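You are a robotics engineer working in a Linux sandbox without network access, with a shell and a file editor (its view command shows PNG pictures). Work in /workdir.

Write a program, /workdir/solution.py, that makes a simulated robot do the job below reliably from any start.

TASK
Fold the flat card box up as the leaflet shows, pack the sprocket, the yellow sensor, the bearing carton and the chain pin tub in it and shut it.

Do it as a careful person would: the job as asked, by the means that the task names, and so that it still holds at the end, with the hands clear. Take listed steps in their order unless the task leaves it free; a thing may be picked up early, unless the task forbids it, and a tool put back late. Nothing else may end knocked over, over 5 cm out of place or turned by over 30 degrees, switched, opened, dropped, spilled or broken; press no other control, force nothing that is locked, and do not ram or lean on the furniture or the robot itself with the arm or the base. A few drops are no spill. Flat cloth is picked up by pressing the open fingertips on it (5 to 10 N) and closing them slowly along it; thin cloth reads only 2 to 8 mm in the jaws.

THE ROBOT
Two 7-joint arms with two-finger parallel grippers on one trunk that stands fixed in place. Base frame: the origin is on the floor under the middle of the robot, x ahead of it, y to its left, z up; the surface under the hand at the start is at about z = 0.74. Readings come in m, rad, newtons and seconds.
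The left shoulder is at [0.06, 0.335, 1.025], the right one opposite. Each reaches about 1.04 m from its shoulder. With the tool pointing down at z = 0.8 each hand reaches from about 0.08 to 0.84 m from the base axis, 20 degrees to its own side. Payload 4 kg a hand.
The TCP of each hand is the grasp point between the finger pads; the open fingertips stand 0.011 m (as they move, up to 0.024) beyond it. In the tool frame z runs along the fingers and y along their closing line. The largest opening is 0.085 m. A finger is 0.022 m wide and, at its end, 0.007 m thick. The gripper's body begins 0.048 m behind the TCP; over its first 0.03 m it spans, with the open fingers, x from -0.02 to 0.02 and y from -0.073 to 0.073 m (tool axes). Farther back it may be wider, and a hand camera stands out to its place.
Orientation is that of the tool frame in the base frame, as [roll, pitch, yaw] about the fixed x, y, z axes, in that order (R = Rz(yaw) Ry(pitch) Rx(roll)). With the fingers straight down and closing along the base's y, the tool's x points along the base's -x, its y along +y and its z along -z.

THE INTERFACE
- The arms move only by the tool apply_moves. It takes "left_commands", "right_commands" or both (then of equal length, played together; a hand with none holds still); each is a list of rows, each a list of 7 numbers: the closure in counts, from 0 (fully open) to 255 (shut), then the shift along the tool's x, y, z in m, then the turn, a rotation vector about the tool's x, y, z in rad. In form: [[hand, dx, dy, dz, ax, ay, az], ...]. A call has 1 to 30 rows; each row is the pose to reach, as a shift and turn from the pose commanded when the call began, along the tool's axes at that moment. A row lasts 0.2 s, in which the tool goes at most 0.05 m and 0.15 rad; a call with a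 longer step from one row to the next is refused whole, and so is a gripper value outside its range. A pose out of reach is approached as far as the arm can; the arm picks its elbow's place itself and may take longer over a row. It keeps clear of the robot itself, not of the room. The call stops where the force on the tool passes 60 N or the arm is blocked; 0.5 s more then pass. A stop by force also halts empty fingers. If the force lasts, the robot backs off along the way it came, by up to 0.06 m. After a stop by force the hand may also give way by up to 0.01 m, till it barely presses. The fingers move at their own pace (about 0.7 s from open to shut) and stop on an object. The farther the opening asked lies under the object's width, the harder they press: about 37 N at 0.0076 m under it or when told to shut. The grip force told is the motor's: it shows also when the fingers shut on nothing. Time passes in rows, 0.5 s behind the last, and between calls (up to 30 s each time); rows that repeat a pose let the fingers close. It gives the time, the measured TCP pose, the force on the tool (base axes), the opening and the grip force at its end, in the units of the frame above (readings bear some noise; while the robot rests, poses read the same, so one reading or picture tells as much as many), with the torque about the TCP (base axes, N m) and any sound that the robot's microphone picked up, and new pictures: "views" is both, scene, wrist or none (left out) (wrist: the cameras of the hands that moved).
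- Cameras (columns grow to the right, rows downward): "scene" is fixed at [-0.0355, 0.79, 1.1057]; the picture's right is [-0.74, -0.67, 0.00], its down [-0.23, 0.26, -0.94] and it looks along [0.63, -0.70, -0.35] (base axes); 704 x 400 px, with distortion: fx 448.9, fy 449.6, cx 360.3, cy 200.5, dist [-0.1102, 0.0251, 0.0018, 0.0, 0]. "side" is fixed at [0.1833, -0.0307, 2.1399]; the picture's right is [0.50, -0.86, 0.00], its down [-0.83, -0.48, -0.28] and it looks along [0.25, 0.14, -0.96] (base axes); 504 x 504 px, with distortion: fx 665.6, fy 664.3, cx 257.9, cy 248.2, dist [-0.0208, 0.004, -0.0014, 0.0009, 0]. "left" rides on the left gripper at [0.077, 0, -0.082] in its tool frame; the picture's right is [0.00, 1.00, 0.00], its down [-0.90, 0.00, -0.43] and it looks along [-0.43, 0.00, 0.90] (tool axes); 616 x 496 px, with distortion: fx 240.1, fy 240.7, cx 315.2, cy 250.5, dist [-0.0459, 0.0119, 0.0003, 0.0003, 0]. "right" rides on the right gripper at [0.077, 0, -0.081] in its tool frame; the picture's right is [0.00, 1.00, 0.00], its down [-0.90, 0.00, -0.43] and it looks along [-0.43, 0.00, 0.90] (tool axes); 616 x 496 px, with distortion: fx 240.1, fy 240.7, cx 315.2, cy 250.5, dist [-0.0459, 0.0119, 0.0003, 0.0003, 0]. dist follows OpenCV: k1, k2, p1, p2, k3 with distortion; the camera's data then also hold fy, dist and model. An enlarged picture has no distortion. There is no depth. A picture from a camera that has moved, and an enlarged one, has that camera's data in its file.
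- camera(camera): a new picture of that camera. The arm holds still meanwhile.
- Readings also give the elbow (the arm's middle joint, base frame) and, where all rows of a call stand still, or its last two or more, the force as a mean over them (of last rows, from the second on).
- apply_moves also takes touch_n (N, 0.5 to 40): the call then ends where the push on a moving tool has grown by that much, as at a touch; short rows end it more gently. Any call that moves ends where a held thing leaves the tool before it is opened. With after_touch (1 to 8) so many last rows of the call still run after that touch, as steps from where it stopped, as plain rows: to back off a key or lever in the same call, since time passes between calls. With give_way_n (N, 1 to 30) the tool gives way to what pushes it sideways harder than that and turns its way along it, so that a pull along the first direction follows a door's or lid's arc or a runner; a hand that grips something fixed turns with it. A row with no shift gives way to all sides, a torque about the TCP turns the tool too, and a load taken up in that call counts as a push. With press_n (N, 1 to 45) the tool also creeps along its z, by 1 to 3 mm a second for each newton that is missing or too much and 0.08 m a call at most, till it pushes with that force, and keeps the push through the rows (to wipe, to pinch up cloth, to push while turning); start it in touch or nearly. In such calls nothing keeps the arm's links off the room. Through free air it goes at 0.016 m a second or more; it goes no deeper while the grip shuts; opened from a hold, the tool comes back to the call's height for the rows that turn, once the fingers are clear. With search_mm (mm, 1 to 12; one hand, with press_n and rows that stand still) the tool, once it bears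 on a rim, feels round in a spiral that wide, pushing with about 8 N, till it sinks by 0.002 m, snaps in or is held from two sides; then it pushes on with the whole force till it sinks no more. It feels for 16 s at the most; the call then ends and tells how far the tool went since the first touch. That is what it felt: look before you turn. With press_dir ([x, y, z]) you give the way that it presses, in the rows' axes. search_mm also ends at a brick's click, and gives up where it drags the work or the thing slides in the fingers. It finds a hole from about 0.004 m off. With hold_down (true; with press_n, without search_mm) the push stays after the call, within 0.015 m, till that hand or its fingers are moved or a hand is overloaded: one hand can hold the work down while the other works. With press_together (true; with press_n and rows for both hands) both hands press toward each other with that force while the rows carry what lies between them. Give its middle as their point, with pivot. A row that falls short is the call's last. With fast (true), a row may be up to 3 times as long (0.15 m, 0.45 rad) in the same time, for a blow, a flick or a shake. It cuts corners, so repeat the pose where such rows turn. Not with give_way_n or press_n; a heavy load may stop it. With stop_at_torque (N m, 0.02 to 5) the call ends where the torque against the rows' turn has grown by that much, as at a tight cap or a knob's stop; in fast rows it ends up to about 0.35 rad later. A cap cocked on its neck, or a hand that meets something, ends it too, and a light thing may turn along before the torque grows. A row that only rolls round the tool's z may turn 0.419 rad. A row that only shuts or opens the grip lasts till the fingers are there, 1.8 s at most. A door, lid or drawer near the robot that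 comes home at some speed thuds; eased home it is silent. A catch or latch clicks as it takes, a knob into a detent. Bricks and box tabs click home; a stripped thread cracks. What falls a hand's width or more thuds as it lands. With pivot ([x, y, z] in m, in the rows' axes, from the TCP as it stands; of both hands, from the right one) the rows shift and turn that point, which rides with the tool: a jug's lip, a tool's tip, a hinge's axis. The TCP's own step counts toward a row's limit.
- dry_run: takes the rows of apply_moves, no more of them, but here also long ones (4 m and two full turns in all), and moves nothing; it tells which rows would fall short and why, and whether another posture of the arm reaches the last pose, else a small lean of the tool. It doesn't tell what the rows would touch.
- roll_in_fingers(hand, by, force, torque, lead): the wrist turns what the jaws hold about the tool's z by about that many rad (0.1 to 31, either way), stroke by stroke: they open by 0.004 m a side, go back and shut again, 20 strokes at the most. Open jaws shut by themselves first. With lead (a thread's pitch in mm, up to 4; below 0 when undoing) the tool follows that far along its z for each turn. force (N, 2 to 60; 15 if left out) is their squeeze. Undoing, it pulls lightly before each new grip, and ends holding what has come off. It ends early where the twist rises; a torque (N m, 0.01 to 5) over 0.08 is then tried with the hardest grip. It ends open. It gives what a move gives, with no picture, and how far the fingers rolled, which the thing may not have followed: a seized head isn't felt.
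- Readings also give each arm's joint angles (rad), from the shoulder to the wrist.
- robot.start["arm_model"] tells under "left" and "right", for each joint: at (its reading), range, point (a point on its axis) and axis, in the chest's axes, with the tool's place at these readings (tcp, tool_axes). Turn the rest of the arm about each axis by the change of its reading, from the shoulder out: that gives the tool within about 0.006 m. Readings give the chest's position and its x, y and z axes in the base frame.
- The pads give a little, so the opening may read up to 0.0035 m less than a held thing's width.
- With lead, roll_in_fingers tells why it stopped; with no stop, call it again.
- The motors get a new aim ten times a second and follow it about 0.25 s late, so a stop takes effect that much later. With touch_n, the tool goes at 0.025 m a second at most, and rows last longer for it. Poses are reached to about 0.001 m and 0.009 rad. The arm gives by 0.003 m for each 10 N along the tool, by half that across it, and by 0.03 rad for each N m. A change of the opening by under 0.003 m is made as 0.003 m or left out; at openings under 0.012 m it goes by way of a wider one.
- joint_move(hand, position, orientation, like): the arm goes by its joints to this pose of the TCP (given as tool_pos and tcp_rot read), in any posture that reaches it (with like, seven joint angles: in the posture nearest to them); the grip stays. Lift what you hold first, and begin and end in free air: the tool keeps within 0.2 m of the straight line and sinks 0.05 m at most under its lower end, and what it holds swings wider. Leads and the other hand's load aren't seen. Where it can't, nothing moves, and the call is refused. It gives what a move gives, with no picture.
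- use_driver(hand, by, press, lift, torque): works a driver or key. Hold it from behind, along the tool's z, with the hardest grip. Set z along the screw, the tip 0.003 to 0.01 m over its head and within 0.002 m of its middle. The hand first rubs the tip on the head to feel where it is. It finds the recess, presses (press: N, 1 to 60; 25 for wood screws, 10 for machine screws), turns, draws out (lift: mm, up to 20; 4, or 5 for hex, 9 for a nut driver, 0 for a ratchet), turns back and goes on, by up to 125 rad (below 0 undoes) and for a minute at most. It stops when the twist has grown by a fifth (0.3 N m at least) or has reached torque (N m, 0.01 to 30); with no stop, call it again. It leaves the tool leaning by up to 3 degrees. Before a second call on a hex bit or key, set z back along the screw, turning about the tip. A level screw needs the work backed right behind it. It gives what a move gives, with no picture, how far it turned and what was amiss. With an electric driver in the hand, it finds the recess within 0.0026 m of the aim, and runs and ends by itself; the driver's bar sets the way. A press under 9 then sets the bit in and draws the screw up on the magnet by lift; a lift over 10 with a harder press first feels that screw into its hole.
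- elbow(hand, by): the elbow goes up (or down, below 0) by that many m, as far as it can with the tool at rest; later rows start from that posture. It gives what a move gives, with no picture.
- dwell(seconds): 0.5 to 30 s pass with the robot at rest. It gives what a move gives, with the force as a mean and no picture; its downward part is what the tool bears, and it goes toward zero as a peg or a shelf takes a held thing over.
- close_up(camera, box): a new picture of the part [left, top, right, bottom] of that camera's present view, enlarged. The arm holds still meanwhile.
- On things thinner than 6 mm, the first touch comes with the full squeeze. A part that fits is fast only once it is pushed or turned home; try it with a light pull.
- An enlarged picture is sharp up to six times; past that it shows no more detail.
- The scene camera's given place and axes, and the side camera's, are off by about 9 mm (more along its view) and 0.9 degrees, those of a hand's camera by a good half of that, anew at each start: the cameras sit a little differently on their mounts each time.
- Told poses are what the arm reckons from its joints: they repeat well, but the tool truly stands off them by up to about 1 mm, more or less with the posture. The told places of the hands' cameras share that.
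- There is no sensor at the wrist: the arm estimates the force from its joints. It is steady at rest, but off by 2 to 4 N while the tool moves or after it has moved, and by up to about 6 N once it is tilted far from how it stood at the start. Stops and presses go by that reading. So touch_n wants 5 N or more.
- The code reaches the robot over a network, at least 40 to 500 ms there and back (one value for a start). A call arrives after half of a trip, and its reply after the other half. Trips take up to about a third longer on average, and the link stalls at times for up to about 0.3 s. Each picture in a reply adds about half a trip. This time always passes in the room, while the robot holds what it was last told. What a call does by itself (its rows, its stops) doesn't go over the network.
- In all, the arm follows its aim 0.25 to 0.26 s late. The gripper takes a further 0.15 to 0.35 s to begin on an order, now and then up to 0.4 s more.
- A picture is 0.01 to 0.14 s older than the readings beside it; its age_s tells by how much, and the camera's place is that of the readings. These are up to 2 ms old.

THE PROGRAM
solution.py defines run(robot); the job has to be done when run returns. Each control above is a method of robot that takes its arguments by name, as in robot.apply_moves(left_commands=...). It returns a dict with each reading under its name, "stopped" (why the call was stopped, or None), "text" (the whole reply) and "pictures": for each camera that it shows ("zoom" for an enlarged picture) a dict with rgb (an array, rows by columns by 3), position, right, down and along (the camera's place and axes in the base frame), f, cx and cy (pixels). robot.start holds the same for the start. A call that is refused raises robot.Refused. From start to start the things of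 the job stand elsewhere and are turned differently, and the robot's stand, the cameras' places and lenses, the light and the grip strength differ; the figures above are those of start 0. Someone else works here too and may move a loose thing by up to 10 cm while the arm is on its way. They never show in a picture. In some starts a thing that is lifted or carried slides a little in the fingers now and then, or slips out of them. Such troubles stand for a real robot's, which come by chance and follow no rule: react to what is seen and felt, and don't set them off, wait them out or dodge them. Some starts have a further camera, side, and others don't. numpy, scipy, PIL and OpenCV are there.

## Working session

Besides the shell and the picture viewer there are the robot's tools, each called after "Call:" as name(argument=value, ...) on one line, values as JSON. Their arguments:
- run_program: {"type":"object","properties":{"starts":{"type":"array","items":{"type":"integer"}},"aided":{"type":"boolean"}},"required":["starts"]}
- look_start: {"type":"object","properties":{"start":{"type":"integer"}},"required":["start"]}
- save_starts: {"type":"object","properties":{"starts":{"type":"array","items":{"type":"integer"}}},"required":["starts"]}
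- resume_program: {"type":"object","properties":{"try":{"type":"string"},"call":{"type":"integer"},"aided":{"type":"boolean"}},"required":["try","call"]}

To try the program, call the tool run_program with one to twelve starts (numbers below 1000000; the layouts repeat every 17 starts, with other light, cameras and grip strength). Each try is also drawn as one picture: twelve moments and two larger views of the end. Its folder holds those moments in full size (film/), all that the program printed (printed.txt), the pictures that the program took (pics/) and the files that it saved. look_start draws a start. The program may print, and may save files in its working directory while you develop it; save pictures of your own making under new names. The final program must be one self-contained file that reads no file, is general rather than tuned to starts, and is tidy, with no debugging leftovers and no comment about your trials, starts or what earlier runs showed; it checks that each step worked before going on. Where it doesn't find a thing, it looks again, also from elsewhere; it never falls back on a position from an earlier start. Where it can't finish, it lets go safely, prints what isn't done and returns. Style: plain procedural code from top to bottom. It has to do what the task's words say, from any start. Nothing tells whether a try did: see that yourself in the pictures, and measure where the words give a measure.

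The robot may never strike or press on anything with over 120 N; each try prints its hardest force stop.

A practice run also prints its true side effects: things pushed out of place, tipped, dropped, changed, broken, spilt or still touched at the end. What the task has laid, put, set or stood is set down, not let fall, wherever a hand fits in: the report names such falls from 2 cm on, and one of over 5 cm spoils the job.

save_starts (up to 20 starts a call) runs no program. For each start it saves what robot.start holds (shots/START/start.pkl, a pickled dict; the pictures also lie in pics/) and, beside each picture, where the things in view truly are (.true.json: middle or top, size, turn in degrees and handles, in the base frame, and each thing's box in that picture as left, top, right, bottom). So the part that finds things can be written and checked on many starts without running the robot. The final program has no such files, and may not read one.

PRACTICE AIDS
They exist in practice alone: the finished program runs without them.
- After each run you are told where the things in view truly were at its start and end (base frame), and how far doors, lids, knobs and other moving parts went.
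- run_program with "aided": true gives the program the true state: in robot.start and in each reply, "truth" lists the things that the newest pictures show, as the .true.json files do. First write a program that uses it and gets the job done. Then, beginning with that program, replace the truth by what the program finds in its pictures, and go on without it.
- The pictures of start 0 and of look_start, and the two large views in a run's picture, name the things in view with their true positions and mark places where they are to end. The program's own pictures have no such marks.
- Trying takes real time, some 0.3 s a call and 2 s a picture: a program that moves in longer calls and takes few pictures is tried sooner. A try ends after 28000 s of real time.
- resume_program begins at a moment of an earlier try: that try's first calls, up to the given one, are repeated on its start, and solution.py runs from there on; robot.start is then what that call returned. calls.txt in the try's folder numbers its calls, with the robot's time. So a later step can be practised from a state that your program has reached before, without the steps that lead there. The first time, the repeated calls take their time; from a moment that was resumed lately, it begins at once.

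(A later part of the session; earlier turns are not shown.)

View /workdir/tmp/m.png

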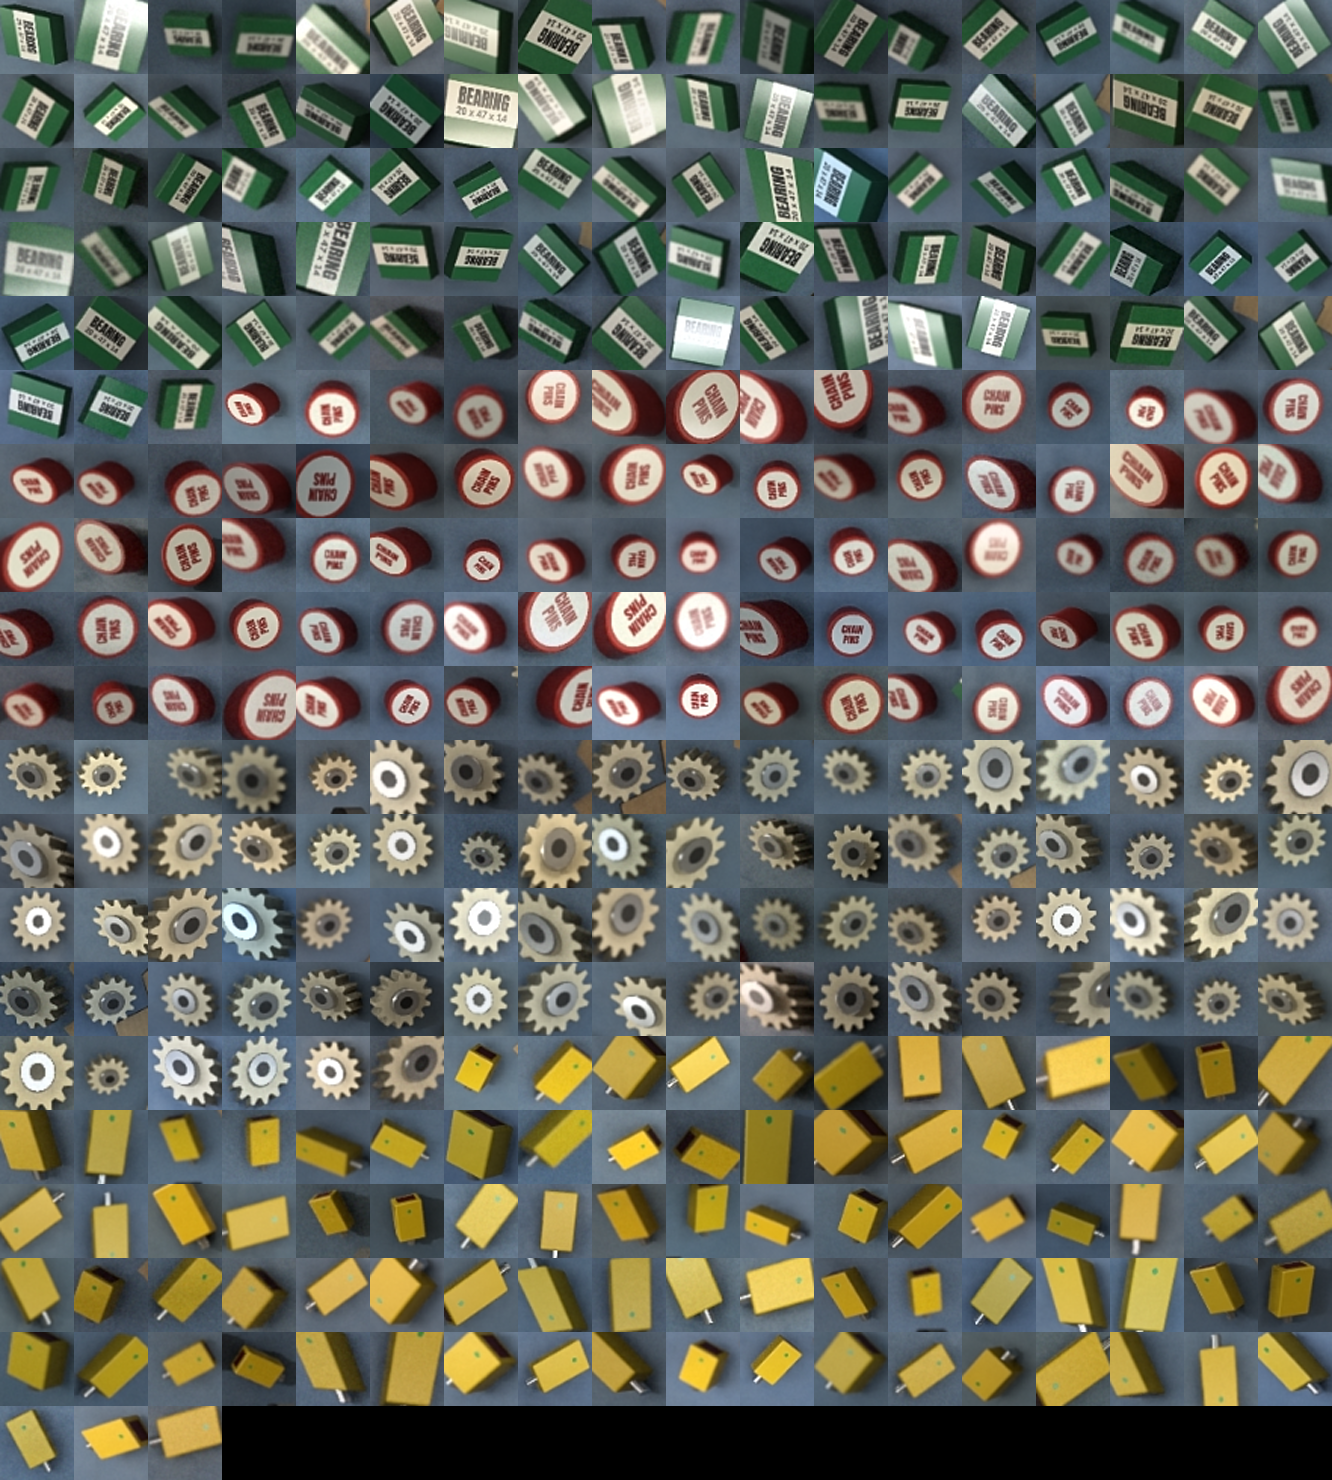

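```bash
cd /workdir; ls; ls dev; cat mk lg mos; cat dev/lib1.py
```

```text
__pycache__
dev
lg
log.txt
mk
mos
pics
runs
shots
solution.py
start0
tmp
e1.py
e2.py
e3.py
e4.py
e5.py
fold1.py
fold2.py
fold3.py
fold4.py
kin.py
lay.py
lib0.py
lib1.py
ortho.py
r1.py
#!/bin/bash
cd /workdir; f=""; for n in "$@"; do f="$f dev/$n.py"; done; cat $f > solution.py; python3 -m py_compile solution.py && echo ok
#!/bin/bash
cd /workdir; d=$(ls -d runs/* | tail -1); echo $d $(date +%T); cat $d/log.txt | sed 's/\[ */[/g; s/  */ /g; s/\. / /g; s/\.\]/]/g' | cut -c1-260; ls $d/pics | grep png | sed 's/.png//' | tr '\n' ' '
#!/usr/bin/env python3
import sys,glob,cv2,numpy as np
d=sorted(glob.glob('/workdir/runs/*'))[-1]
a=sys.argv[1:]
if a and '_start' in a[0]: d='/workdir/runs/'+a.pop(0)
fs=[glob.glob(f'{d}/pics/{int(n):03d}_*.png')[0] for n in a] if a else sorted(glob.glob(d+'/pics/*zoom.png'))
ims=[]
for f in fs:
    im=cv2.imread(f); k=600/im.shape[1]; im=cv2.resize(im,None,fx=k,fy=k,interpolation=cv2.INTER_AREA)
    cv2.putText(im,f.split('/')[-1][:-4],(4,16),0,0.55,(0,255,255),1); ims.append(im)
H=max(i.shape[0] for i in ims); ims=[cv2.copyMakeBorder(i,0,H-i.shape[0],0,0,0) for i in ims]
c=2 if len(ims)<=6 else 3
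while len(ims)%c: ims.append(np.zeros_like(ims[0]))
cv2.imwrite('/workdir/tmp/m.png',np.vstack([np.hstack(ims[i:i+c]) for i in range(0,len(ims),c)]))
import time
import numpy as np
import cv2
from scipy.spatial.transform import Rotation as Rot
np.set_printoptions(precision=4, suppress=True, linewidth=200)
S = {}
HANDS = ('left', 'right')
UP = np.array([0, 0, 1.0])
def A(*a): return np.array(a, float)
def unit(v): return np.asarray(v, float) / np.linalg.norm(v)
def rot(axis, deg): return Rot.from_rotvec(unit(axis) * np.radians(deg)).as_matrix()
def sin(d): return np.sin(np.radians(d))
def cos(d): return np.cos(np.radians(d))
def meas(h):
    r = S['r']
    return np.array(r[h + '_tool_pos'], float), Rot.from_euler('xyz', r[h + '_tcp_rot']).as_matrix()
LOG = open('log.txt', 'w', buffering=1)
def log(*a): print(*a, file=LOG)
def note(r):
    S['n'] += 1
    if 'clock' in r: S['r'] = r
    if r.get('pictures') and r.get('truth'): S['new'] = S.get('new', []) + r['truth']
    for t in r.get('truth') or []:
        S['truth'][t['name'].replace('flat card box ', '')] = t
    return r
def begin(robot, n=0):
    S.update(robot=robot, truth={}, n=n - 1, t0=time.time())
    note(robot.start)
    if 'r' not in S: note(robot.dwell(seconds=0.5))
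    S['cmd'] = {h: meas(h) for h in HANDS}
    S['w'] = {h: (0 if S['r'][h + '_grip_width'] < 0.004 else min(85, 1000 * S['r'][h + '_grip_width'])) for h in HANDS}
def W(p): return S['O'] + S['B'] @ (np.asarray(p, float) / 1000)
def L(p): return S['B'].T @ (np.asarray(p) - S['O']) * 1000
def frame(z, x):
    z = unit(z); x = np.asarray(x, float); x = unit(x - z * (x @ z))
    return np.column_stack([x, np.cross(z, x), z])
def az(phi, tilt=0, toward=0):
    return rot([-sin(toward), cos(toward), 0], tilt) @ frame([0, 0, -1], [cos(phi), sin(phi), 0])
def split(h, p, R):
    axis = np.cross([0, 0, -1], R[:, 2]); n = np.linalg.norm(axis)
    lean = axis / n * np.arctan2(n, -R[2, 2]) if n > 1e-9 else np.zeros(3)
    x = Rot.from_rotvec(-lean).apply(R[:, 0])
    w = p - 0.3 * R[:, 2]
    c = np.arctan2(w[1] - (0.335 if h == 'left' else -0.335), w[0] - 0.06)
    return lean, c + (np.arctan2(x[1], x[0]) - c + np.pi) % (2 * np.pi) - np.pi
def join(lean, phi):
    return Rot.from_rotvec(lean).as_matrix() @ frame([0, 0, -1], [np.cos(phi), np.sin(phi), 0])
def reach(w): return 24.0 - 0.935 * (56.94 - np.sqrt(57.15 ** 2 - (w / 2 - 4.9) ** 2))
def counts(w): return int(round(np.clip(255 * (1 - w / 85.0), 0, 255)))
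def tip(p, R, w=0, pad=None):
    """pose with the middle between the fingertips (or the tip of the pad that faces 'pad') at p, box mm"""
    Rw = S['B'] @ R
    s = 0 if pad is None else np.sign(R[:, 1] @ np.asarray(pad, float))
    return W(p) + (s * w / 2 * Rw[:, 1] - reach(w) * Rw[:, 2]) / 1000, Rw, w
def rows_for(h, way, step, turn):
    p, R = S['cmd'][h]
    rows = []
    for q, Q, w in way:
        (l0, f0), (l1, f1) = split(h, p, R), split(h, q, Q)
        ang = np.hypot(np.linalg.norm(l1 - l0), f1 - f0) * 1.03
        n = max(1, int(np.ceil(max(np.linalg.norm(q - p) / step, ang / turn) - 1e-6)))
        for t in np.arange(1, n + 1) / n:
            Rt = join(l0 + (l1 - l0) * t, f0 + (f1 - f0) * t)
            rows.append(((p + 0.024 * R[:, 2]) * (1 - t) + (q + 0.024 * Q[:, 2]) * t - 0.024 * Rt[:, 2], Rt, w))
        p, R = q, Q
    return rows
def move(h, way, step=0.04, turn=0.14, views='none', **kw):
    rows = rows_for(h, way, step, turn)
    while rows:
        p0, R0 = S['cmd'][h]
        part, rows = rows[:30], rows[30:]
        cmds = [[counts(w), *map(float, R0.T @ (p - p0)), *map(float, Rot.from_matrix(R0.T @ R).as_rotvec())] for p, R, w in part]
        r = note(S['robot'].apply_moves(views='none' if rows else views, **{h + '_commands': cmds}, **kw))
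        S['cmd'][h] = meas(h) if (r['stopped'] or 'press_n' in kw) else part[-1][:2]
        S['w'][h] = part[-1][2]
        extra = [l for l in r['text'].split('\n') if not l.startswith(('left_', 'right_', 'left joints', 'right joints', 'chest', 'clock', 'stopped', 'truth'))]
        if extra: log('   #%d says:' % S['n'], ' '.join(extra)[:200])
        if np.linalg.norm(meas(h)[0] - S['cmd'][h][0]) > S.get('far', 0.03): log('FAR', h, r[h + '_joint angles']); raise SystemExit
        if r['stopped']:
            log('  #%d STOPPED' % S['n'], r['stopped'][:100])
            if 'held thing' in r['stopped']:
                k = int(r['stopped'].split('row ')[1].split()[0])
                rows = rows_for(h, part[k - 1:] + rows, step * 1.1, turn * 1.05)
                continue
            if 'touch_n' not in kw: peek('scene'); raise SystemExit
            break
    return r
def here(h, d=(0, 0, 0), w=None):
    p, R = S['cmd'][h]
    return p + S['B'] @ np.asarray(d, float) / 1000, R, S['w'][h] if w is None else w
def sync(h): S['cmd'][h] = meas(h)
def wait(t): return note(S['robot'].dwell(seconds=t))
def shot(cam): return note(S['robot'].camera(camera=cam))['pictures'][cam]
def zoom(cam, box): return note(S['robot'].close_up(camera=cam, box=[int(b) for b in box]))['pictures']['zoom']
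def project(c, P):
    d = np.atleast_2d(P) - c['position']
    z = d @ c['along']; x = d @ c['right'] / z; y = d @ c['down'] / z
    if c.get('dist') is not None:
        k1, k2, p1, p2, k3 = c['dist']; r2 = x * x + y * y; g = 1 + k1 * r2 + k2 * r2 ** 2 + k3 * r2 ** 3
        x, y = x * g + 2 * p1 * x * y + p2 * (r2 + 2 * x * x), y * g + p1 * (r2 + 2 * y * y) + 2 * p2 * x * y
    return np.column_stack([c['f'] * x + c['cx'], c.get('fy', c['f']) * y + c['cy']])
def peek(cam='scene', p=(0, 0, 30), half=0.17):
    c = S.setdefault('cams', {}).get(cam)
    if c is None: c = shot(cam)
    S['cams'][cam] = c
    u = project(c, W(p))[0]; s = half * c['f'] / np.linalg.norm(W(p) - c['position'])
    hh, ww = c['rgb'].shape[:2]
    sy = s * hh / ww
    return zoom(cam, [max(0, u[0] - s), max(0, u[1] - sy), min(ww, u[0] + s), min(hh, u[1] + sy)])
def angles():
    tr = {t['name'].replace('flat card box ', ''): t for t in S.pop('new', [])}
    b = tr.get('flat card box')
    s = ' '.join('%s=%.1f' % (''.join(w[0] for w in n.split()).upper() if ' ' in n else n, t['now']) for n, t in sorted(tr.items()) if 'now' in t and abs(t['now']) > 0.9 and abs(t['now'] - S.setdefault('last', {}).get(n, 0)) > 0.5)
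    for n, t in tr.items():
        if 'now' in t and abs(t['now'] - S.setdefault('last', {}).get(n, 0)) > 0.5: S['last'][n] = t['now']
    if b: s += ' |%s y%d t%s' % (L(b['centre']).round(0), b['yaw'], b['tilt'])
    return s
def tpos(h):
    p, R = meas(h); return L(p + reach(S['w'][h]) / 1000 * R[:, 2])
def ts(h, tag=''):
    r = S['r']
    log('#%d %s %s t=%.0f tip%s err%s F%s w%.1f %s' % (S['n'], tag, h[0], r['clock'], tpos(h).round(0), (L(meas(h)[0]) - L(S['cmd'][h][0])).round(0) + 0, (S['B'].T @ r[h + '_force']).round(0) + 0, 1000 * r[h + '_grip_width'], angles()))
def tooldir(h, d): return [float(x) for x in S['cmd'][h][1].T @ S['B'] @ np.asarray(d, float)]
def refit():
    shot('scene')
    tr = S['truth']
    P = {'left side': (-91.5, 0), 'right side': (91.5, 0), 'front wall': (0, -91.5), 'back wall': (0, 91.5), 'flat card box': (0, 0), 'inside': (0, 2)}
    fresh = {t['name'].replace('flat card box ', '') for t in S['new'][-20:]}
    a, b = [], []
    for n, p in P.items():
        if n in fresh:
            t = tr[n]; a.append(p); b.append((t.get('pivot') or t.get('centre') or t.get('top'))[:2])
    a, b = np.array(a) / 1000, np.array(b)
    yaw = np.radians(tr['flat card box']['yaw'])
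    M = np.array([[np.cos(yaw), -np.sin(yaw)], [np.sin(yaw), np.cos(yaw)]])
    m = (b - a @ M.T).mean(0)
    S['O'] = A(m[0], m[1], 0.74); S['B'] = rot(UP, np.degrees(yaw))
READY = {'left': ([0.42, 0.25, 1.0], [0.18, 0.2, -0.04, 1.79, 0.01, 1.15, -0.22]), 'right': ([0.42, -0.2, 1.0], [0.3, 0.23, -0.06, 1.75, 0.01, 1.16, -0.36])}
def ready():
    order = HANDS if S['r']['left_tool_pos'][1] + S['r']['right_tool_pos'][1] < 0 else HANDS[::-1]
    for h in order:
        r = note(S['robot'].joint_move(hand=h, position=READY[h][0], orientation=[np.pi, 0, 0], like=READY[h][1]))
        sync(h)
def jq(h): log('   q', h, S['r'][h + '_joint angles'], 'elbow', S['r'][h + '_elbow'])
```

```bash
cd /workdir; cat dev/fold1.py dev/fold2.py
```

```text
SAFE = 90
def rise(h, z=SAFE, w=None):
    S['far'] = 1
    for k in range(2):
        dz = z - tpos(h)[2]
        if dz > 1 + 8 * k: move(h, [here(h, (0, 0, dz), w)])
        sync(h)
    S['far'] = 0.03
def hold(h, u, v, R, force=40):
    low = 3 + 11 * abs(R[2, 0]) + 6 * abs(R[2, 1])
    rise(h)
    move(h, [tip([u, v, SAFE], R), tip([u, v, low + 3], R)])
    move(h, [here(h)] * 4, press_n=force, press_dir=tooldir(h, -UP), hold_down=True)
    ts(h, 'hold')
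def park(h):
    rise(h)
    move(h, [tip([0, 230 if h == 'left' else -230, 130], az(0))])
def lift_edge(h, hinge, out, width, phi, upto=39):
    """the rubber pad takes the edge of a flat flap up along its arc"""
    hinge, out = A(*hinge, 0), A(*out, 0)
    R = az(phi, 3, np.degrees(np.arctan2(out[1], out[0])))
    f = lambda r, z: tip(hinge + out * r + UP * z, R, 85, -out)
    rise(h)
    move(h, [f(width + 7, SAFE), f(width + 7, 5)])
    move(h, [f(width + 7, -2), f(width + 2, -1), f(width - 4.5, -1)], step=0.004); ts(h, 'edge')
    way = [here(h)] * 6 + [here(h, -out * width * (1 - cos(a)) + UP * width * sin(a)) for a in np.arange(3, upto + 1, 3)]
    move(h, way, press_n=15, press_dir=tooldir(h, -out), views='scene'); ts(h, 'lifted')
def press_over(h, hinge, out, width, phi, angle, seconds):
    """the shut fingers push a flap that stands a little open on over its hinge"""
    hinge, out = A(*hinge, 0), A(*out, 0)
    R = az(phi)
    r = width - 10
    f = lambda x, z: tip(hinge + out * x + UP * z, R)
    move(h, [here(h, out * 25), here(h, out * 25 + UP * 40)], views='scene'); sync(h); ts(h, 'let go')
    refit()
    move(h, [f(width + 22, 45), f(width + 22, 5)])
    way = [f(width + 22, 1.5)] + [f(width * cos(a) + 9, np.clip(width * sin(a) - 11, 1.5, r)) for a in np.arange(15, 90, 10)]
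    over = [f(r * cos(a) + 4 * sin(a) + 8.5, r * sin(a) - 4 * cos(a) - 1) for a in np.linspace(90, angle, 6)]
    move(h, way + over, step=0.012, views='scene'); ts(h, 'over')
    wait(seconds); ts(h, 'held')
    move(h, over[::-1] + [f(35, r), f(35, SAFE)], step=0.02, views='scene'); ts(h, 'rest')
def fold_ear(h, s, e, phi, w=27):
    """s: which side, e: which end"""
    R = az(phi)
    f = lambda u, v, z=16: tip([s * u, e * v, z], R, w, [-s, 0, 0])
    rise(h)
    move(h, [f(118 + w, 135, SAFE), f(118 + w, 135, 30), f(118 + w, 135)])
    move(h, [f(97.5, 128), f(97.5, 100)], step=0.012, views='scene'); ts(h, 'ear')
    move(h, [f(97.5, 70)], step=0.012, views='scene'); ts(h, 'ear')
    move(h, [f(97.5, 38)] * 8, step=0.012, views='scene'); ts(h, 'ear in')
    move(h, [f(97.5, 104), f(98, 112, 30), f(98, 112, SAFE)], step=0.02, views='scene'); ts(h, 'ear rest')
def sides():
    hold('right', 60, 0, az(0, 40, -70)); refit()
    lift_edge('left', (-91.5, 10), (-1, 0), 48, 90)
    press_over('left', (-91.5, 10), (-1, 0), 48, 0, 152, 12)
    park('left')
    hold('right', -55, 0, az(0, 40, -90)); refit()
    lift_edge('left', (91.5, 10), (1, 0), 48, 90)
    press_over('left', (91.5, 10), (1, 0), 48, 0, 152, 12)
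    peek()
def ears():
    park('left')
    hold('right', 0, -115, az(0, 30, -90), 30); refit()
    for s in (-1, 1): fold_ear('left', s, 1, 90)
    peek()
    park('right'); park('left')
    hold('left', 0, 115, az(0, 30, 90), 30); refit()
    for s in (-1, 1): fold_ear('right', s, -1, 90)
    peek()
def drift(h):
    """the box goes with the finger that holds it"""
    p = meas(h)[0]
    d = p - S['anchor']; d[2] = 0
    S['O'] = S['O'] + d; S['anchor'] = p
def lift2(h, hinge, out, width, phi, upto=39, w=42, tilt=8):
    hinge, out = A(*hinge, 0), A(*out, 0)
    R = az(phi, tilt, np.degrees(np.arctan2(out[1], out[0])))
    f = lambda r, z: tip(hinge + out * r + UP * z, R, w, -out)
    rise(h)
    move(h, [f(width + 7, SAFE), f(width + 7, 5)])
    move(h, [f(width + 7, -1), f(width + 2, 0), f(width - 4.5, 0)], step=0.004); ts(h, 'edge')
    way = [here(h)] * 6 + [here(h, -out * width * (1 - cos(a)) + UP * width * sin(a)) for a in np.arange(3, upto + 1, 3)]
    move(h, way, press_n=15, press_dir=tooldir(h, -out), views='scene'); ts(h, 'lifted')
    return f
def front():
    hold('left', 0, 55, az(0, 22, 90)); refit()
    h = 'right'
    f = lift2(h, (0, -141), (0, -1), 50.5, 0, 51)
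    peek('scene', (0, -100, 30))
    wait(2)
    move(h, [here(h, (0, -40, 0))], views='scene'); sync(h); ts(h, 'let go')
    refit()
    g = lambda y, z: f(-y - 49.5, z)
    move(h, [g(-112, 10), g(-112, 2)])
    move(h, [g(-100, 2), g(-92, 15), g(-80, 28), g(-60, 42)], step=0.012, views='scene'); ts(h, 'front')
    move(h, [g(-35, 50), g(-15, 52)], step=0.012, views='scene'); ts(h, 'front')
    move(h, [g(-2, 40)], step=0.012, views='scene'); ts(h, 'front')
    peek('scene', (0, -100, 30))
    wait(5)
    move(h, [g(-60, 40), g(-95, 50)], step=0.02, views='scene'); ts(h, 'front rest')
    peek('scene', (0, -100, 30))
def roll():
    h = 'right'
    refit()
    b = lambda y, z, w=52, t=15: tip([0, y - 91.5, z], az(0, t, -90), w, [0, -1, 0])
    m = lambda w, z=16: tip([0, -93 + max(w, 10) / 2, z], az(0), w)
    move(h, [b(-90, 110), b(-90, 70)])
    move(h, [b(-60, 70), b(-30, 82), b(-10, 90), b(10, 88), b(28, 76), b(38, 62), b(41, 50)], step=0.012, views='scene'); ts(h, 'roll')
    move(h, [b(44, 38, 48)] * 3 + [b(41, 29, 44, 10)] * 3, step=0.008, views='scene'); ts(h, 'roll')
    move(h, [b(35, 21, 37, 5)] * 4, step=0.008, views='scene'); ts(h, 'roll')
    move(h, [m(29, 15)] * 4, step=0.008, views='scene'); ts(h, 'roll')
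    move(h, [m(20, 16)] * 4, step=0.008, views='scene'); ts(h, 'roll'); log(S['r']['right_grip_force'])
    move(h, [m(0, 17)] * 6, step=0.008, views='scene'); ts(h, 'shut'); log(S['r']['right_grip_force'])
    peek('scene', (0, -90, 30))
    move(h, [m(13, 17)] * 4, step=0.008, views='scene'); ts(h, 'open')
    move(h, [m(30)] * 4, step=0.008, views='scene'); ts(h, 'open')
    move(h, [m(30, 90)], views='scene'); ts(h, 'up')
    peek('scene', (0, -90, 30))
```

```bash
cd /workdir; cat dev/fold3.py dev/fold4.py; cat dev/r1.py; cat dev/lay.py; cat dev/ortho.py
```

```text
def raise_flap(h, hinge, out, width, phi, angle, seconds):
    f = lift2(h, hinge, out, width, phi)
    out = A(*out, 0)
    move(h, [here(h, out * 32)], views='scene'); sync(h); ts(h, 'let go')
    refit()
    r = width - 9
    move(h, [f(width + 12, 20), f(width + 12, 2)])
    way = [f(width * cos(a) - 1, np.clip(width * sin(a) - 10, 2, r)) for a in np.arange(15, 80, 10)]
    over = [f(r * cos(a) + 1.5 * sin(a), 1.5 + r * sin(a) - 1.5 * cos(a)) for a in np.linspace(85, angle, 6)]
    move(h, way + over, step=0.012, views='scene'); ts(h, 'over')
    wait(seconds); ts(h, 'held')
    move(h, over[::-1] + [f(22, r), f(22, SAFE)], step=0.02, views='scene'); ts(h, 'rest')
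def seat():
    h = 'right'
    R = az(0)
    move(h, [tip([0, -86.5, 90], R)] * 4 + [tip([0, -86.5, 56], R)])
    move(h, [here(h)] * 10, press_n=30, press_dir=tooldir(h, -UP), views='scene'); ts(h, 'seat'); log(S['r']['text'][-300:])
    rise(h); refit(); ts(h)
def wings():
    park('right'); park('left')
    move('left', [tip([0, 380, 130], az(90))])
    hold('right', 55, 215, az(0, 40, -80)); refit(); jq('right')
    raise_flap('left', (-86, 235), (-1, 0), 41, 90, 156, 10)
    move('left', [tip([0, 380, 130], az(90))])
    hold('right', -50, 215, az(0, 40, -90)); refit()
    raise_flap('left', (86, 235), (1, 0), 41, 90, 156, 10)
    move('left', [tip([0, 380, 130], az(0))])
    hold('right', 0, 175, az(0, 35, -90)); refit()
    raise_flap('left', (0, 310), (0, 1), 40, 0, 175, 10)
    peek('scene', (0, 200, 30))
def lid_up():
    hold('right', 0, -10, az(0, 20, -90)); refit()
    h = 'left'
    def m(a, w=0, s=13):
        return tip([0, 91.5 + 217.5 * cos(a) - s * sin(a), 1.5 + 217.5 * sin(a) + s * cos(a)], az(0, a + 3, -90), w)
    move(h, [m(0, 35, SAFE), m(0, 35)])
    move(h, [m(0)] * 5, views='scene'); ts(h, 'pinch')
    move(h, [m(a) for a in np.arange(4, 50, 4)], views='scene'); ts(h, 'carry')
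    peek('scene', (0, 200, 80), 0.25)
    wait(5)
    move(h, [m(a) for a in (40, 32, 24)] + [m(24, 35)] * 4 + [m(24, 35, 80)], views='scene'); ts(h, 'rest'); sync(h)
    peek('scene', (0, 200, 80), 0.25)
def drag(h, O, yaw, at=(0, 0), phi=0):
    rise(h); refit()
    f = lambda z: tip([*at, z], az(phi), 85)
    move(h, [f(SAFE), f(5)])
    move(h, [here(h)] * 5, press_n=12, press_dir=tooldir(h, -UP)); ts(h, 'on')
    z = tpos(h)[2]
    S['O'] = A(*O, 0.74); S['B'] = rot(UP, yaw)
    move(h, [here(h)] * 2 + [f(z)] * 3, step=0.012, turn=0.05, press_n=12, press_dir=tooldir(h, -UP), views='scene'); ts(h, 'dragged')
    rise(h); refit(); log(S['O'], S['truth']['flat card box']['yaw'])
def wings2():
    S['far'] = 1; move('right', [here('right', (0, 0, 40))]); sync('right'); ts('right'); move('right', [here('right', (0, -60, 60))]); sync('right'); ts('right'); S['far'] = 0.03
    move('left', [tip([0, 380, 130], az(90))])
    drag('right', (0.46, 0.06), 0)
    hold('right', -50, 215, az(0, 40, -110)); refit()
    raise_flap('left', (86, 235), (1, 0), 41, 90, 156, 10)
    move('left', [tip([0, 380, 130], az(0))])
    hold('right', 0, 190, az(0, 35, -100)); refit()
    raise_flap('left', (0, 310), (0, 1), 40, 0, 175, 10)
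    peek('scene', (0, 200, 30))
def lid_up():
    hold('right', 55, 5, az(0, 20, -90)); refit()
    h = 'left'
    def m(a, w=0, n=20, s=143.5):
        return tip([-84.5, 91.5 + s * cos(a) - n * sin(a), 1.5 + s * sin(a) + n * cos(a)], az(90, 45 - a, 90), w)
    move(h, [m(0, 30, 90, 200), m(0, 30)])
    move(h, [m(0)] * 5, views='scene'); ts(h, 'pinch')
    move(h, [m(a) for a in np.arange(4, 85, 4)], views='scene'); shot('side'); ts(h, 'carry'); jq(h)
    peek('scene', (0, 150, 80), 0.25)
    wait(8)
    move(h, [m(a) for a in (70, 60, 50, 42)] + [m(42, 30)] * 4 + [m(42, 30, 75)], views='scene'); ts(h, 'rest'); sync(h)
    peek('scene', (0, 150, 80), 0.25)
    move(h, [tip([0, 180, 270], az(90)), tip([0, 330, 240], az(90))])
def block():
    h = 'right'
    R = az(0, 60, -90)
    move(h, [tip([0, -125, 90], R), tip([0, -125, 33], R), tip([0, -97.5, 33], R)])
def both(ways, **kw):
    cmds = {}
    for h, way in ways.items():
        p0, R0 = S['cmd'][h]
        cmds[h + '_commands'] = [[counts(w), *map(float, R0.T @ (p - p0)), *map(float, Rot.from_matrix(R0.T @ R).as_rotvec())] for p, R, w in way]
        S['cmd'][h] = way[-1][:2]
    r = note(S['robot'].apply_moves(views='none', **cmds, **kw))
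    if r['stopped'] or 'reach' in r['text']: log(r['text'][:300])
def shut(r=120):
    h = 'left'
    f = lambda v, z, t=0: tip([0, v, z], az(90, t, 90))
    g = lambda l, r: f(91.5 - r * sin(l) + 1.5 * cos(l) + 11, 49.5 + r * cos(l) + 1.5 * sin(l))
    def see(tag, h=h): shot('side'); shot('scene'); ts(h, tag); peek('scene', (0, -20, 70), 0.16)
    move(h, [f(335, 200), f(335, 50)])
    move(h, [f(91.5 + 218 * cos(a) + 12, 218 * sin(a) - 45 + (a - 25) * 0.2) for a in np.arange(25, 91, 5)], step=0.02); shot('side'); ts(h, 'up')
    move(h, [g(l, np.interp(l, [0, 60], [140, r])) for l in np.arange(5, 68.1, 7)], step=0.012); see('shut 68')
    def t(b, tau, s=33):
        H = A(91.5 - 170.5 * cos(b), 49.5 + 170.5 * sin(b))
        p = H + s * A(-cos(tau - b), -sin(tau - b)) + 1.5 * A(-sin(tau - b), cos(tau - b))
        return tip([0, p[0] - 3.3, p[1] + 5.6], az(0, 60, -90))
    move('right', [here('right', (0, -25, 5)), tip([0, -125, 88], az(0, 60, -90))])
    move('right', [t(22, tau) for tau in range(50, 103, 13)], step=0.008); see('tuck', 'right'); jq('right')
    bs = np.linspace(22, 12, 8)
    both({'left': [g(90 - b, r) for b in bs], 'right': [t(b, 102, np.interp(b, [12, 22], [27, 33])) for b in bs]}); see('in', 'right')
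    move('right', [here('right', (0, -40, 10))], step=0.008); see('free')
    move(h, [g(l, r) for l in (82, 86, 90)], step=0.004); see('down')
    wait(3)
    move(h, [here(h, (0, 0, 60))], step=0.01); see('off')
    wait(30); see('later')
def pack():
    h = 'right'
    rise(h); refit()
    spots = {'sprocket': (-36, -28), 'yellow sensor': (40, -34), 'bearing carton': (-36, 42), 'chain pin tub': (36, 36)}
    for n, spot in spots.items():
        move(h, [tip([-30, -200, 170], az(0), 85)], views='both')
        t = S['truth'][n]; c = L(t['centre']); log(t)
        yaw = t['yaw'] - np.degrees(np.arctan2(S['B'][1, 0], S['B'][0, 0]))
        phi = 0 if n in ('sprocket', 'chain pin tub') else (yaw + 45) % 90 - 45 if n == 'bearing carton' else (yaw + 90 + 70) % 180 - 70
        move(h, [tip([c[0], c[1], 70], az(phi), 85), tip([c[0], c[1], 11], az(phi), 85)])
        move(h, [here(h, w=0)] * 5 + [here(h, (0, 0, 75), 0)], views='wrist'); ts(h, n)
        p = lambda z, w=0: (tip([*spot, z], az(0), 85)[0], S['B'] @ az(0), w)
        w = 1000 * S['r']['right_grip_width'] + 12
        move(h, [p(86), p(16)]); move(h, [p(13)] + [p(13, w)] * 4 + [p(90, w)], views='both'); ts(h, 'set')
    peek()
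def run(robot):
    begin(robot, 216); refit(); block(); shut()
import json,glob,numpy as np,cv2,pickle
def truth(s):
    seen={}
    for f in sorted(glob.glob(f'/workdir/shots/{s}/pics/*.true.json')):
        d=json.load(open(f))
        for t in (d if isinstance(d,list) else d.get('things',d)): seen.setdefault(t['name'],t)
    return seen
if __name__=='__main__':
    exec(open('/workdir/dev/ortho.py').read().replace("LOG = open('log.txt', 'w', buffering=1)",""))
    tiles=[]
    for s in range(17):
        T=truth(s); b=T['flat card box']; O=np.array(b['centre'][:2]); a=np.radians(b['yaw']); B=np.array([[np.cos(a),-np.sin(a)],[np.sin(a),np.cos(a)]])
        out=f"{s:2d} box {O} yaw {b['yaw']:4.0f} |"
        for n in ('sprocket','yellow sensor','bearing carton','chain pin tub','leaflet'):
            if n in T: out+=' %s %s'%(n[:3],((np.array(T[n]['centre'][:2])-O)@B*1000).round().astype(int))
        if 'leaflet' in T: out+=' lyaw %d at %s'%(T['leaflet']['yaw']+90, T['leaflet']['centre'][:2])
        print(out, [n for n in T if not n.startswith('flat card') and n not in ('sprocket','yellow sensor','bearing carton','chain pin tub','leaflet')])
        S['O']=A(0,0,0.74); S['B']=rot([0,0,1],0)
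        acc=None
        for cam in ('scene','left','right','side'):
            p=f'/workdir/shots/{s}/pics/000_{cam}.png'
            if not glob.glob(p): continue
            c=load(p); im,ok=ortho(c,100,1000,-550,800,0.26,0)
            if acc is None: acc=np.zeros_like(im)
            if cam in('scene','side'): acc[ok]=im[ok]
        acc=np.ascontiguousarray(np.rot90(acc)); cv2.putText(acc,str(s),(5,20),0,0.7,(255,255,0),2); tiles.append(acc)
    tiles.append(np.zeros_like(tiles[0]));tiles.append(np.zeros_like(tiles[0]));tiles.append(np.zeros_like(tiles[0]))
    cv2.imwrite('/workdir/tmp/lay.png',np.vstack([np.hstack(tiles[i:i+4]) for i in range(0,20,4)])[:,:,::-1])
import json,cv2,numpy as np,glob,sys
exec(open('/workdir/dev/lib0.py').read())
def load(p):
    c=json.load(open(p[:-4]+'.json'))
    for k in ('position','right','down','along'): c[k]=np.array(c[k])
    c['rgb']=cv2.imread(p)[:,:,::-1].copy()
    return c
def ortho(c,u0,u1,v0,v1,k,z=3):
    uu,vv=np.meshgrid(np.arange(u0,u1,1/k),np.arange(v1,v0,-1/k))
    P=S['O']+(np.stack([uu,vv,np.full_like(uu,z)],-1).reshape(-1,3)/1000)@S['B'].T
    q=project(c,P).reshape(*uu.shape,2).astype(np.float32)
    im=cv2.remap(c['rgb'],q[...,0],q[...,1],cv2.INTER_LINEAR)
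    ok=(q[...,0]>0)&(q[...,1]>0)&(q[...,0]<c['rgb'].shape[1]-1)&(q[...,1]<c['rgb'].shape[0]-1)
    return im,ok
```

```bash
cd /workdir; python3 dev/lay.py; cat dev/kin.py; ls runs | tail -5; ls shots/4 shots/4/pics; cat shots/4/pics/000_left.json; nproc; free -g
```

```text
 0 box [0.524 0.112] yaw   34 | spr [ 122 -274] yel [ -91 -248] bea [-259 -219] cha [-167 -318] []
 1 box [0.525 0.14 ] yaw  -27 | spr [ 146 -240] yel [  61 -305] bea [ 292 -217] cha [ 350 -288] []
 2 box [0.527 0.2  ] yaw    4 | spr [-129 -503] yel [-122 -365] bea [   8 -299] cha [ -29 -434] []
 3 box [0.399 0.15 ] yaw  -23 | spr [ 318 -114] yel [  66 -380] bea [ 110 -212] cha [ 146 -293] lea [322 186] lyaw -7 at [0.768, 0.195] []
 4 box [0.468 0.154] yaw   -9 | spr [-111 -347] yel [  57 -524] bea [  11 -255] cha [  -8 -364] lea [302   3] lyaw -2 at [0.767, 0.11] []
 5 box [0.459 0.078] yaw   40 | spr [-213  -64] yel [-331 -287] bea [ -73 -256] cha [-292 -147] []
 6 box [0.491 0.168] yaw   41 | spr [-346 -317] yel [ -97 -290] bea [-184 -213] cha [-378 -220] []
 7 box [0.564 0.136] yaw   26 | spr [-121 -193] yel [-289 -251] bea [-140 -407] cha [-189 -269] []
 8 box [0.418 0.023] yaw  -11 | spr [ 123 -228] yel [   6 -327] bea [ 196 -153] cha [ 235 -293] []
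 9 box [0.483 0.163] yaw   24 | spr [ -94 -297] yel [ -14 -248] bea [-178 -393] cha [ -22 -471] []
10 box [0.475 0.281] yaw   -2 | spr [-105 -421] yel [ 170 -371] bea [   8 -407] cha [  25 -268] []
11 box [0.431 0.281] yaw   33 | spr [-223 -296] yel [ -94 -298] bea [-266 -128] cha [-427 -356] lea [ 279 -126] lyaw -2 at [0.734, 0.327] []
12 box [0.586 0.368] yaw  -31 | spr [  21 -274] yel [ 227 -550] bea [ 118 -320] cha [ 238 -368] []
13 box [0.461 0.235] yaw   -4 | spr [ -34 -407] yel [ 209 -265] bea [ 196 -466] cha [ 187 -351] []
14 box [0.411 0.201] yaw    4 | spr [-120 -244] yel [ -75 -371] bea [  57 -415] cha [ -15 -285] lea [321 -21] lyaw 1 at [0.733, 0.202] []
15 box [0.351 0.165] yaw    3 | spr [-100 -277] yel [  84 -288] bea [   2 -364] cha [ 161 -300] lea [395 142] lyaw 17 at [0.738, 0.327] []
16 box [0.459 0.134] yaw   -8 | spr [  16 -271] yel [ -79 -495] bea [  16 -424] cha [  61 -342] lea [311  79] lyaw -10 at [0.778, 0.169] []
import pickle, numpy as np
from scipy.spatial.transform import Rotation as Rot
from scipy.optimize import least_squares
_d = pickle.load(open('/workdir/shots/0/start.pkl', 'rb'))
AM = _d['arm_model']; CH = np.array(_d['chest position'])
def fk(h, q, pts=False):
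    m = AM[h]; R = np.eye(3); t = np.zeros(3); P = []
    for i in range(7):
        a = np.array(m['axis'][i]); p = np.array(m['point'][i])
        P.append(R @ p + t + CH)
        Ri = Rot.from_rotvec(a / np.linalg.norm(a) * (q[i] - m['at'][i])).as_matrix()
        t = R @ (p - Ri @ p) + t; R = R @ Ri
    out = R @ np.array(m['tcp']) + t + CH, R @ np.array(m['tool_axes']).T
    return (out + (P,)) if pts else out
def ik(h, p, R, q0, w=0.02):
    lo, hi = np.array(AM[h]['range']).T
    q0 = np.array(q0, float)
    def res(q):
        a, B = fk(h, q)
        return np.r_[(a - p) * 10, Rot.from_matrix(B @ R.T).as_rotvec() * 3, w * (q - q0) * [1, 0.3, 2, 0.3, 0.5, 0.3, 0.1]]
    s = least_squares(res, np.clip(q0, lo + 1e-3, hi - 1e-3), bounds=(lo, hi))
    return s.x, np.linalg.norm(s.fun[:3]) * 100, np.degrees(np.linalg.norm(s.fun[3:6]) / 3)
029_start4
030_start4
031_start4
032_start4
033_start4
shots/4:
pics
start.pkl

shots/4/pics:
000_left.json
000_left.png
000_left.true.json
000_right.json
000_right.png
000_right.true.json
000_scene.json
000_scene.png
000_scene.true.json
000_side.json
000_side.png
000_side.true.json
{"position": [0.4509, 0.128, 1.0869], "right": [-0.0001, 1.0, -0.0003], "down": [0.9018, 0.0003, 0.4322], "along": [0.4322, -0.0002, -0.9018], "f": 240.1, "cx": 315.2, "cy": 250.5, "fy": 240.7, "dist": [-0.0459, 0.0119, 0.0003, 0.0003, 0], "model": "radial", "age_s": 0.046}2
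               total        used        free      shared  buff/cache   available
Mem:               3           0           3           0           0           3
Swap:              0           0           0
```

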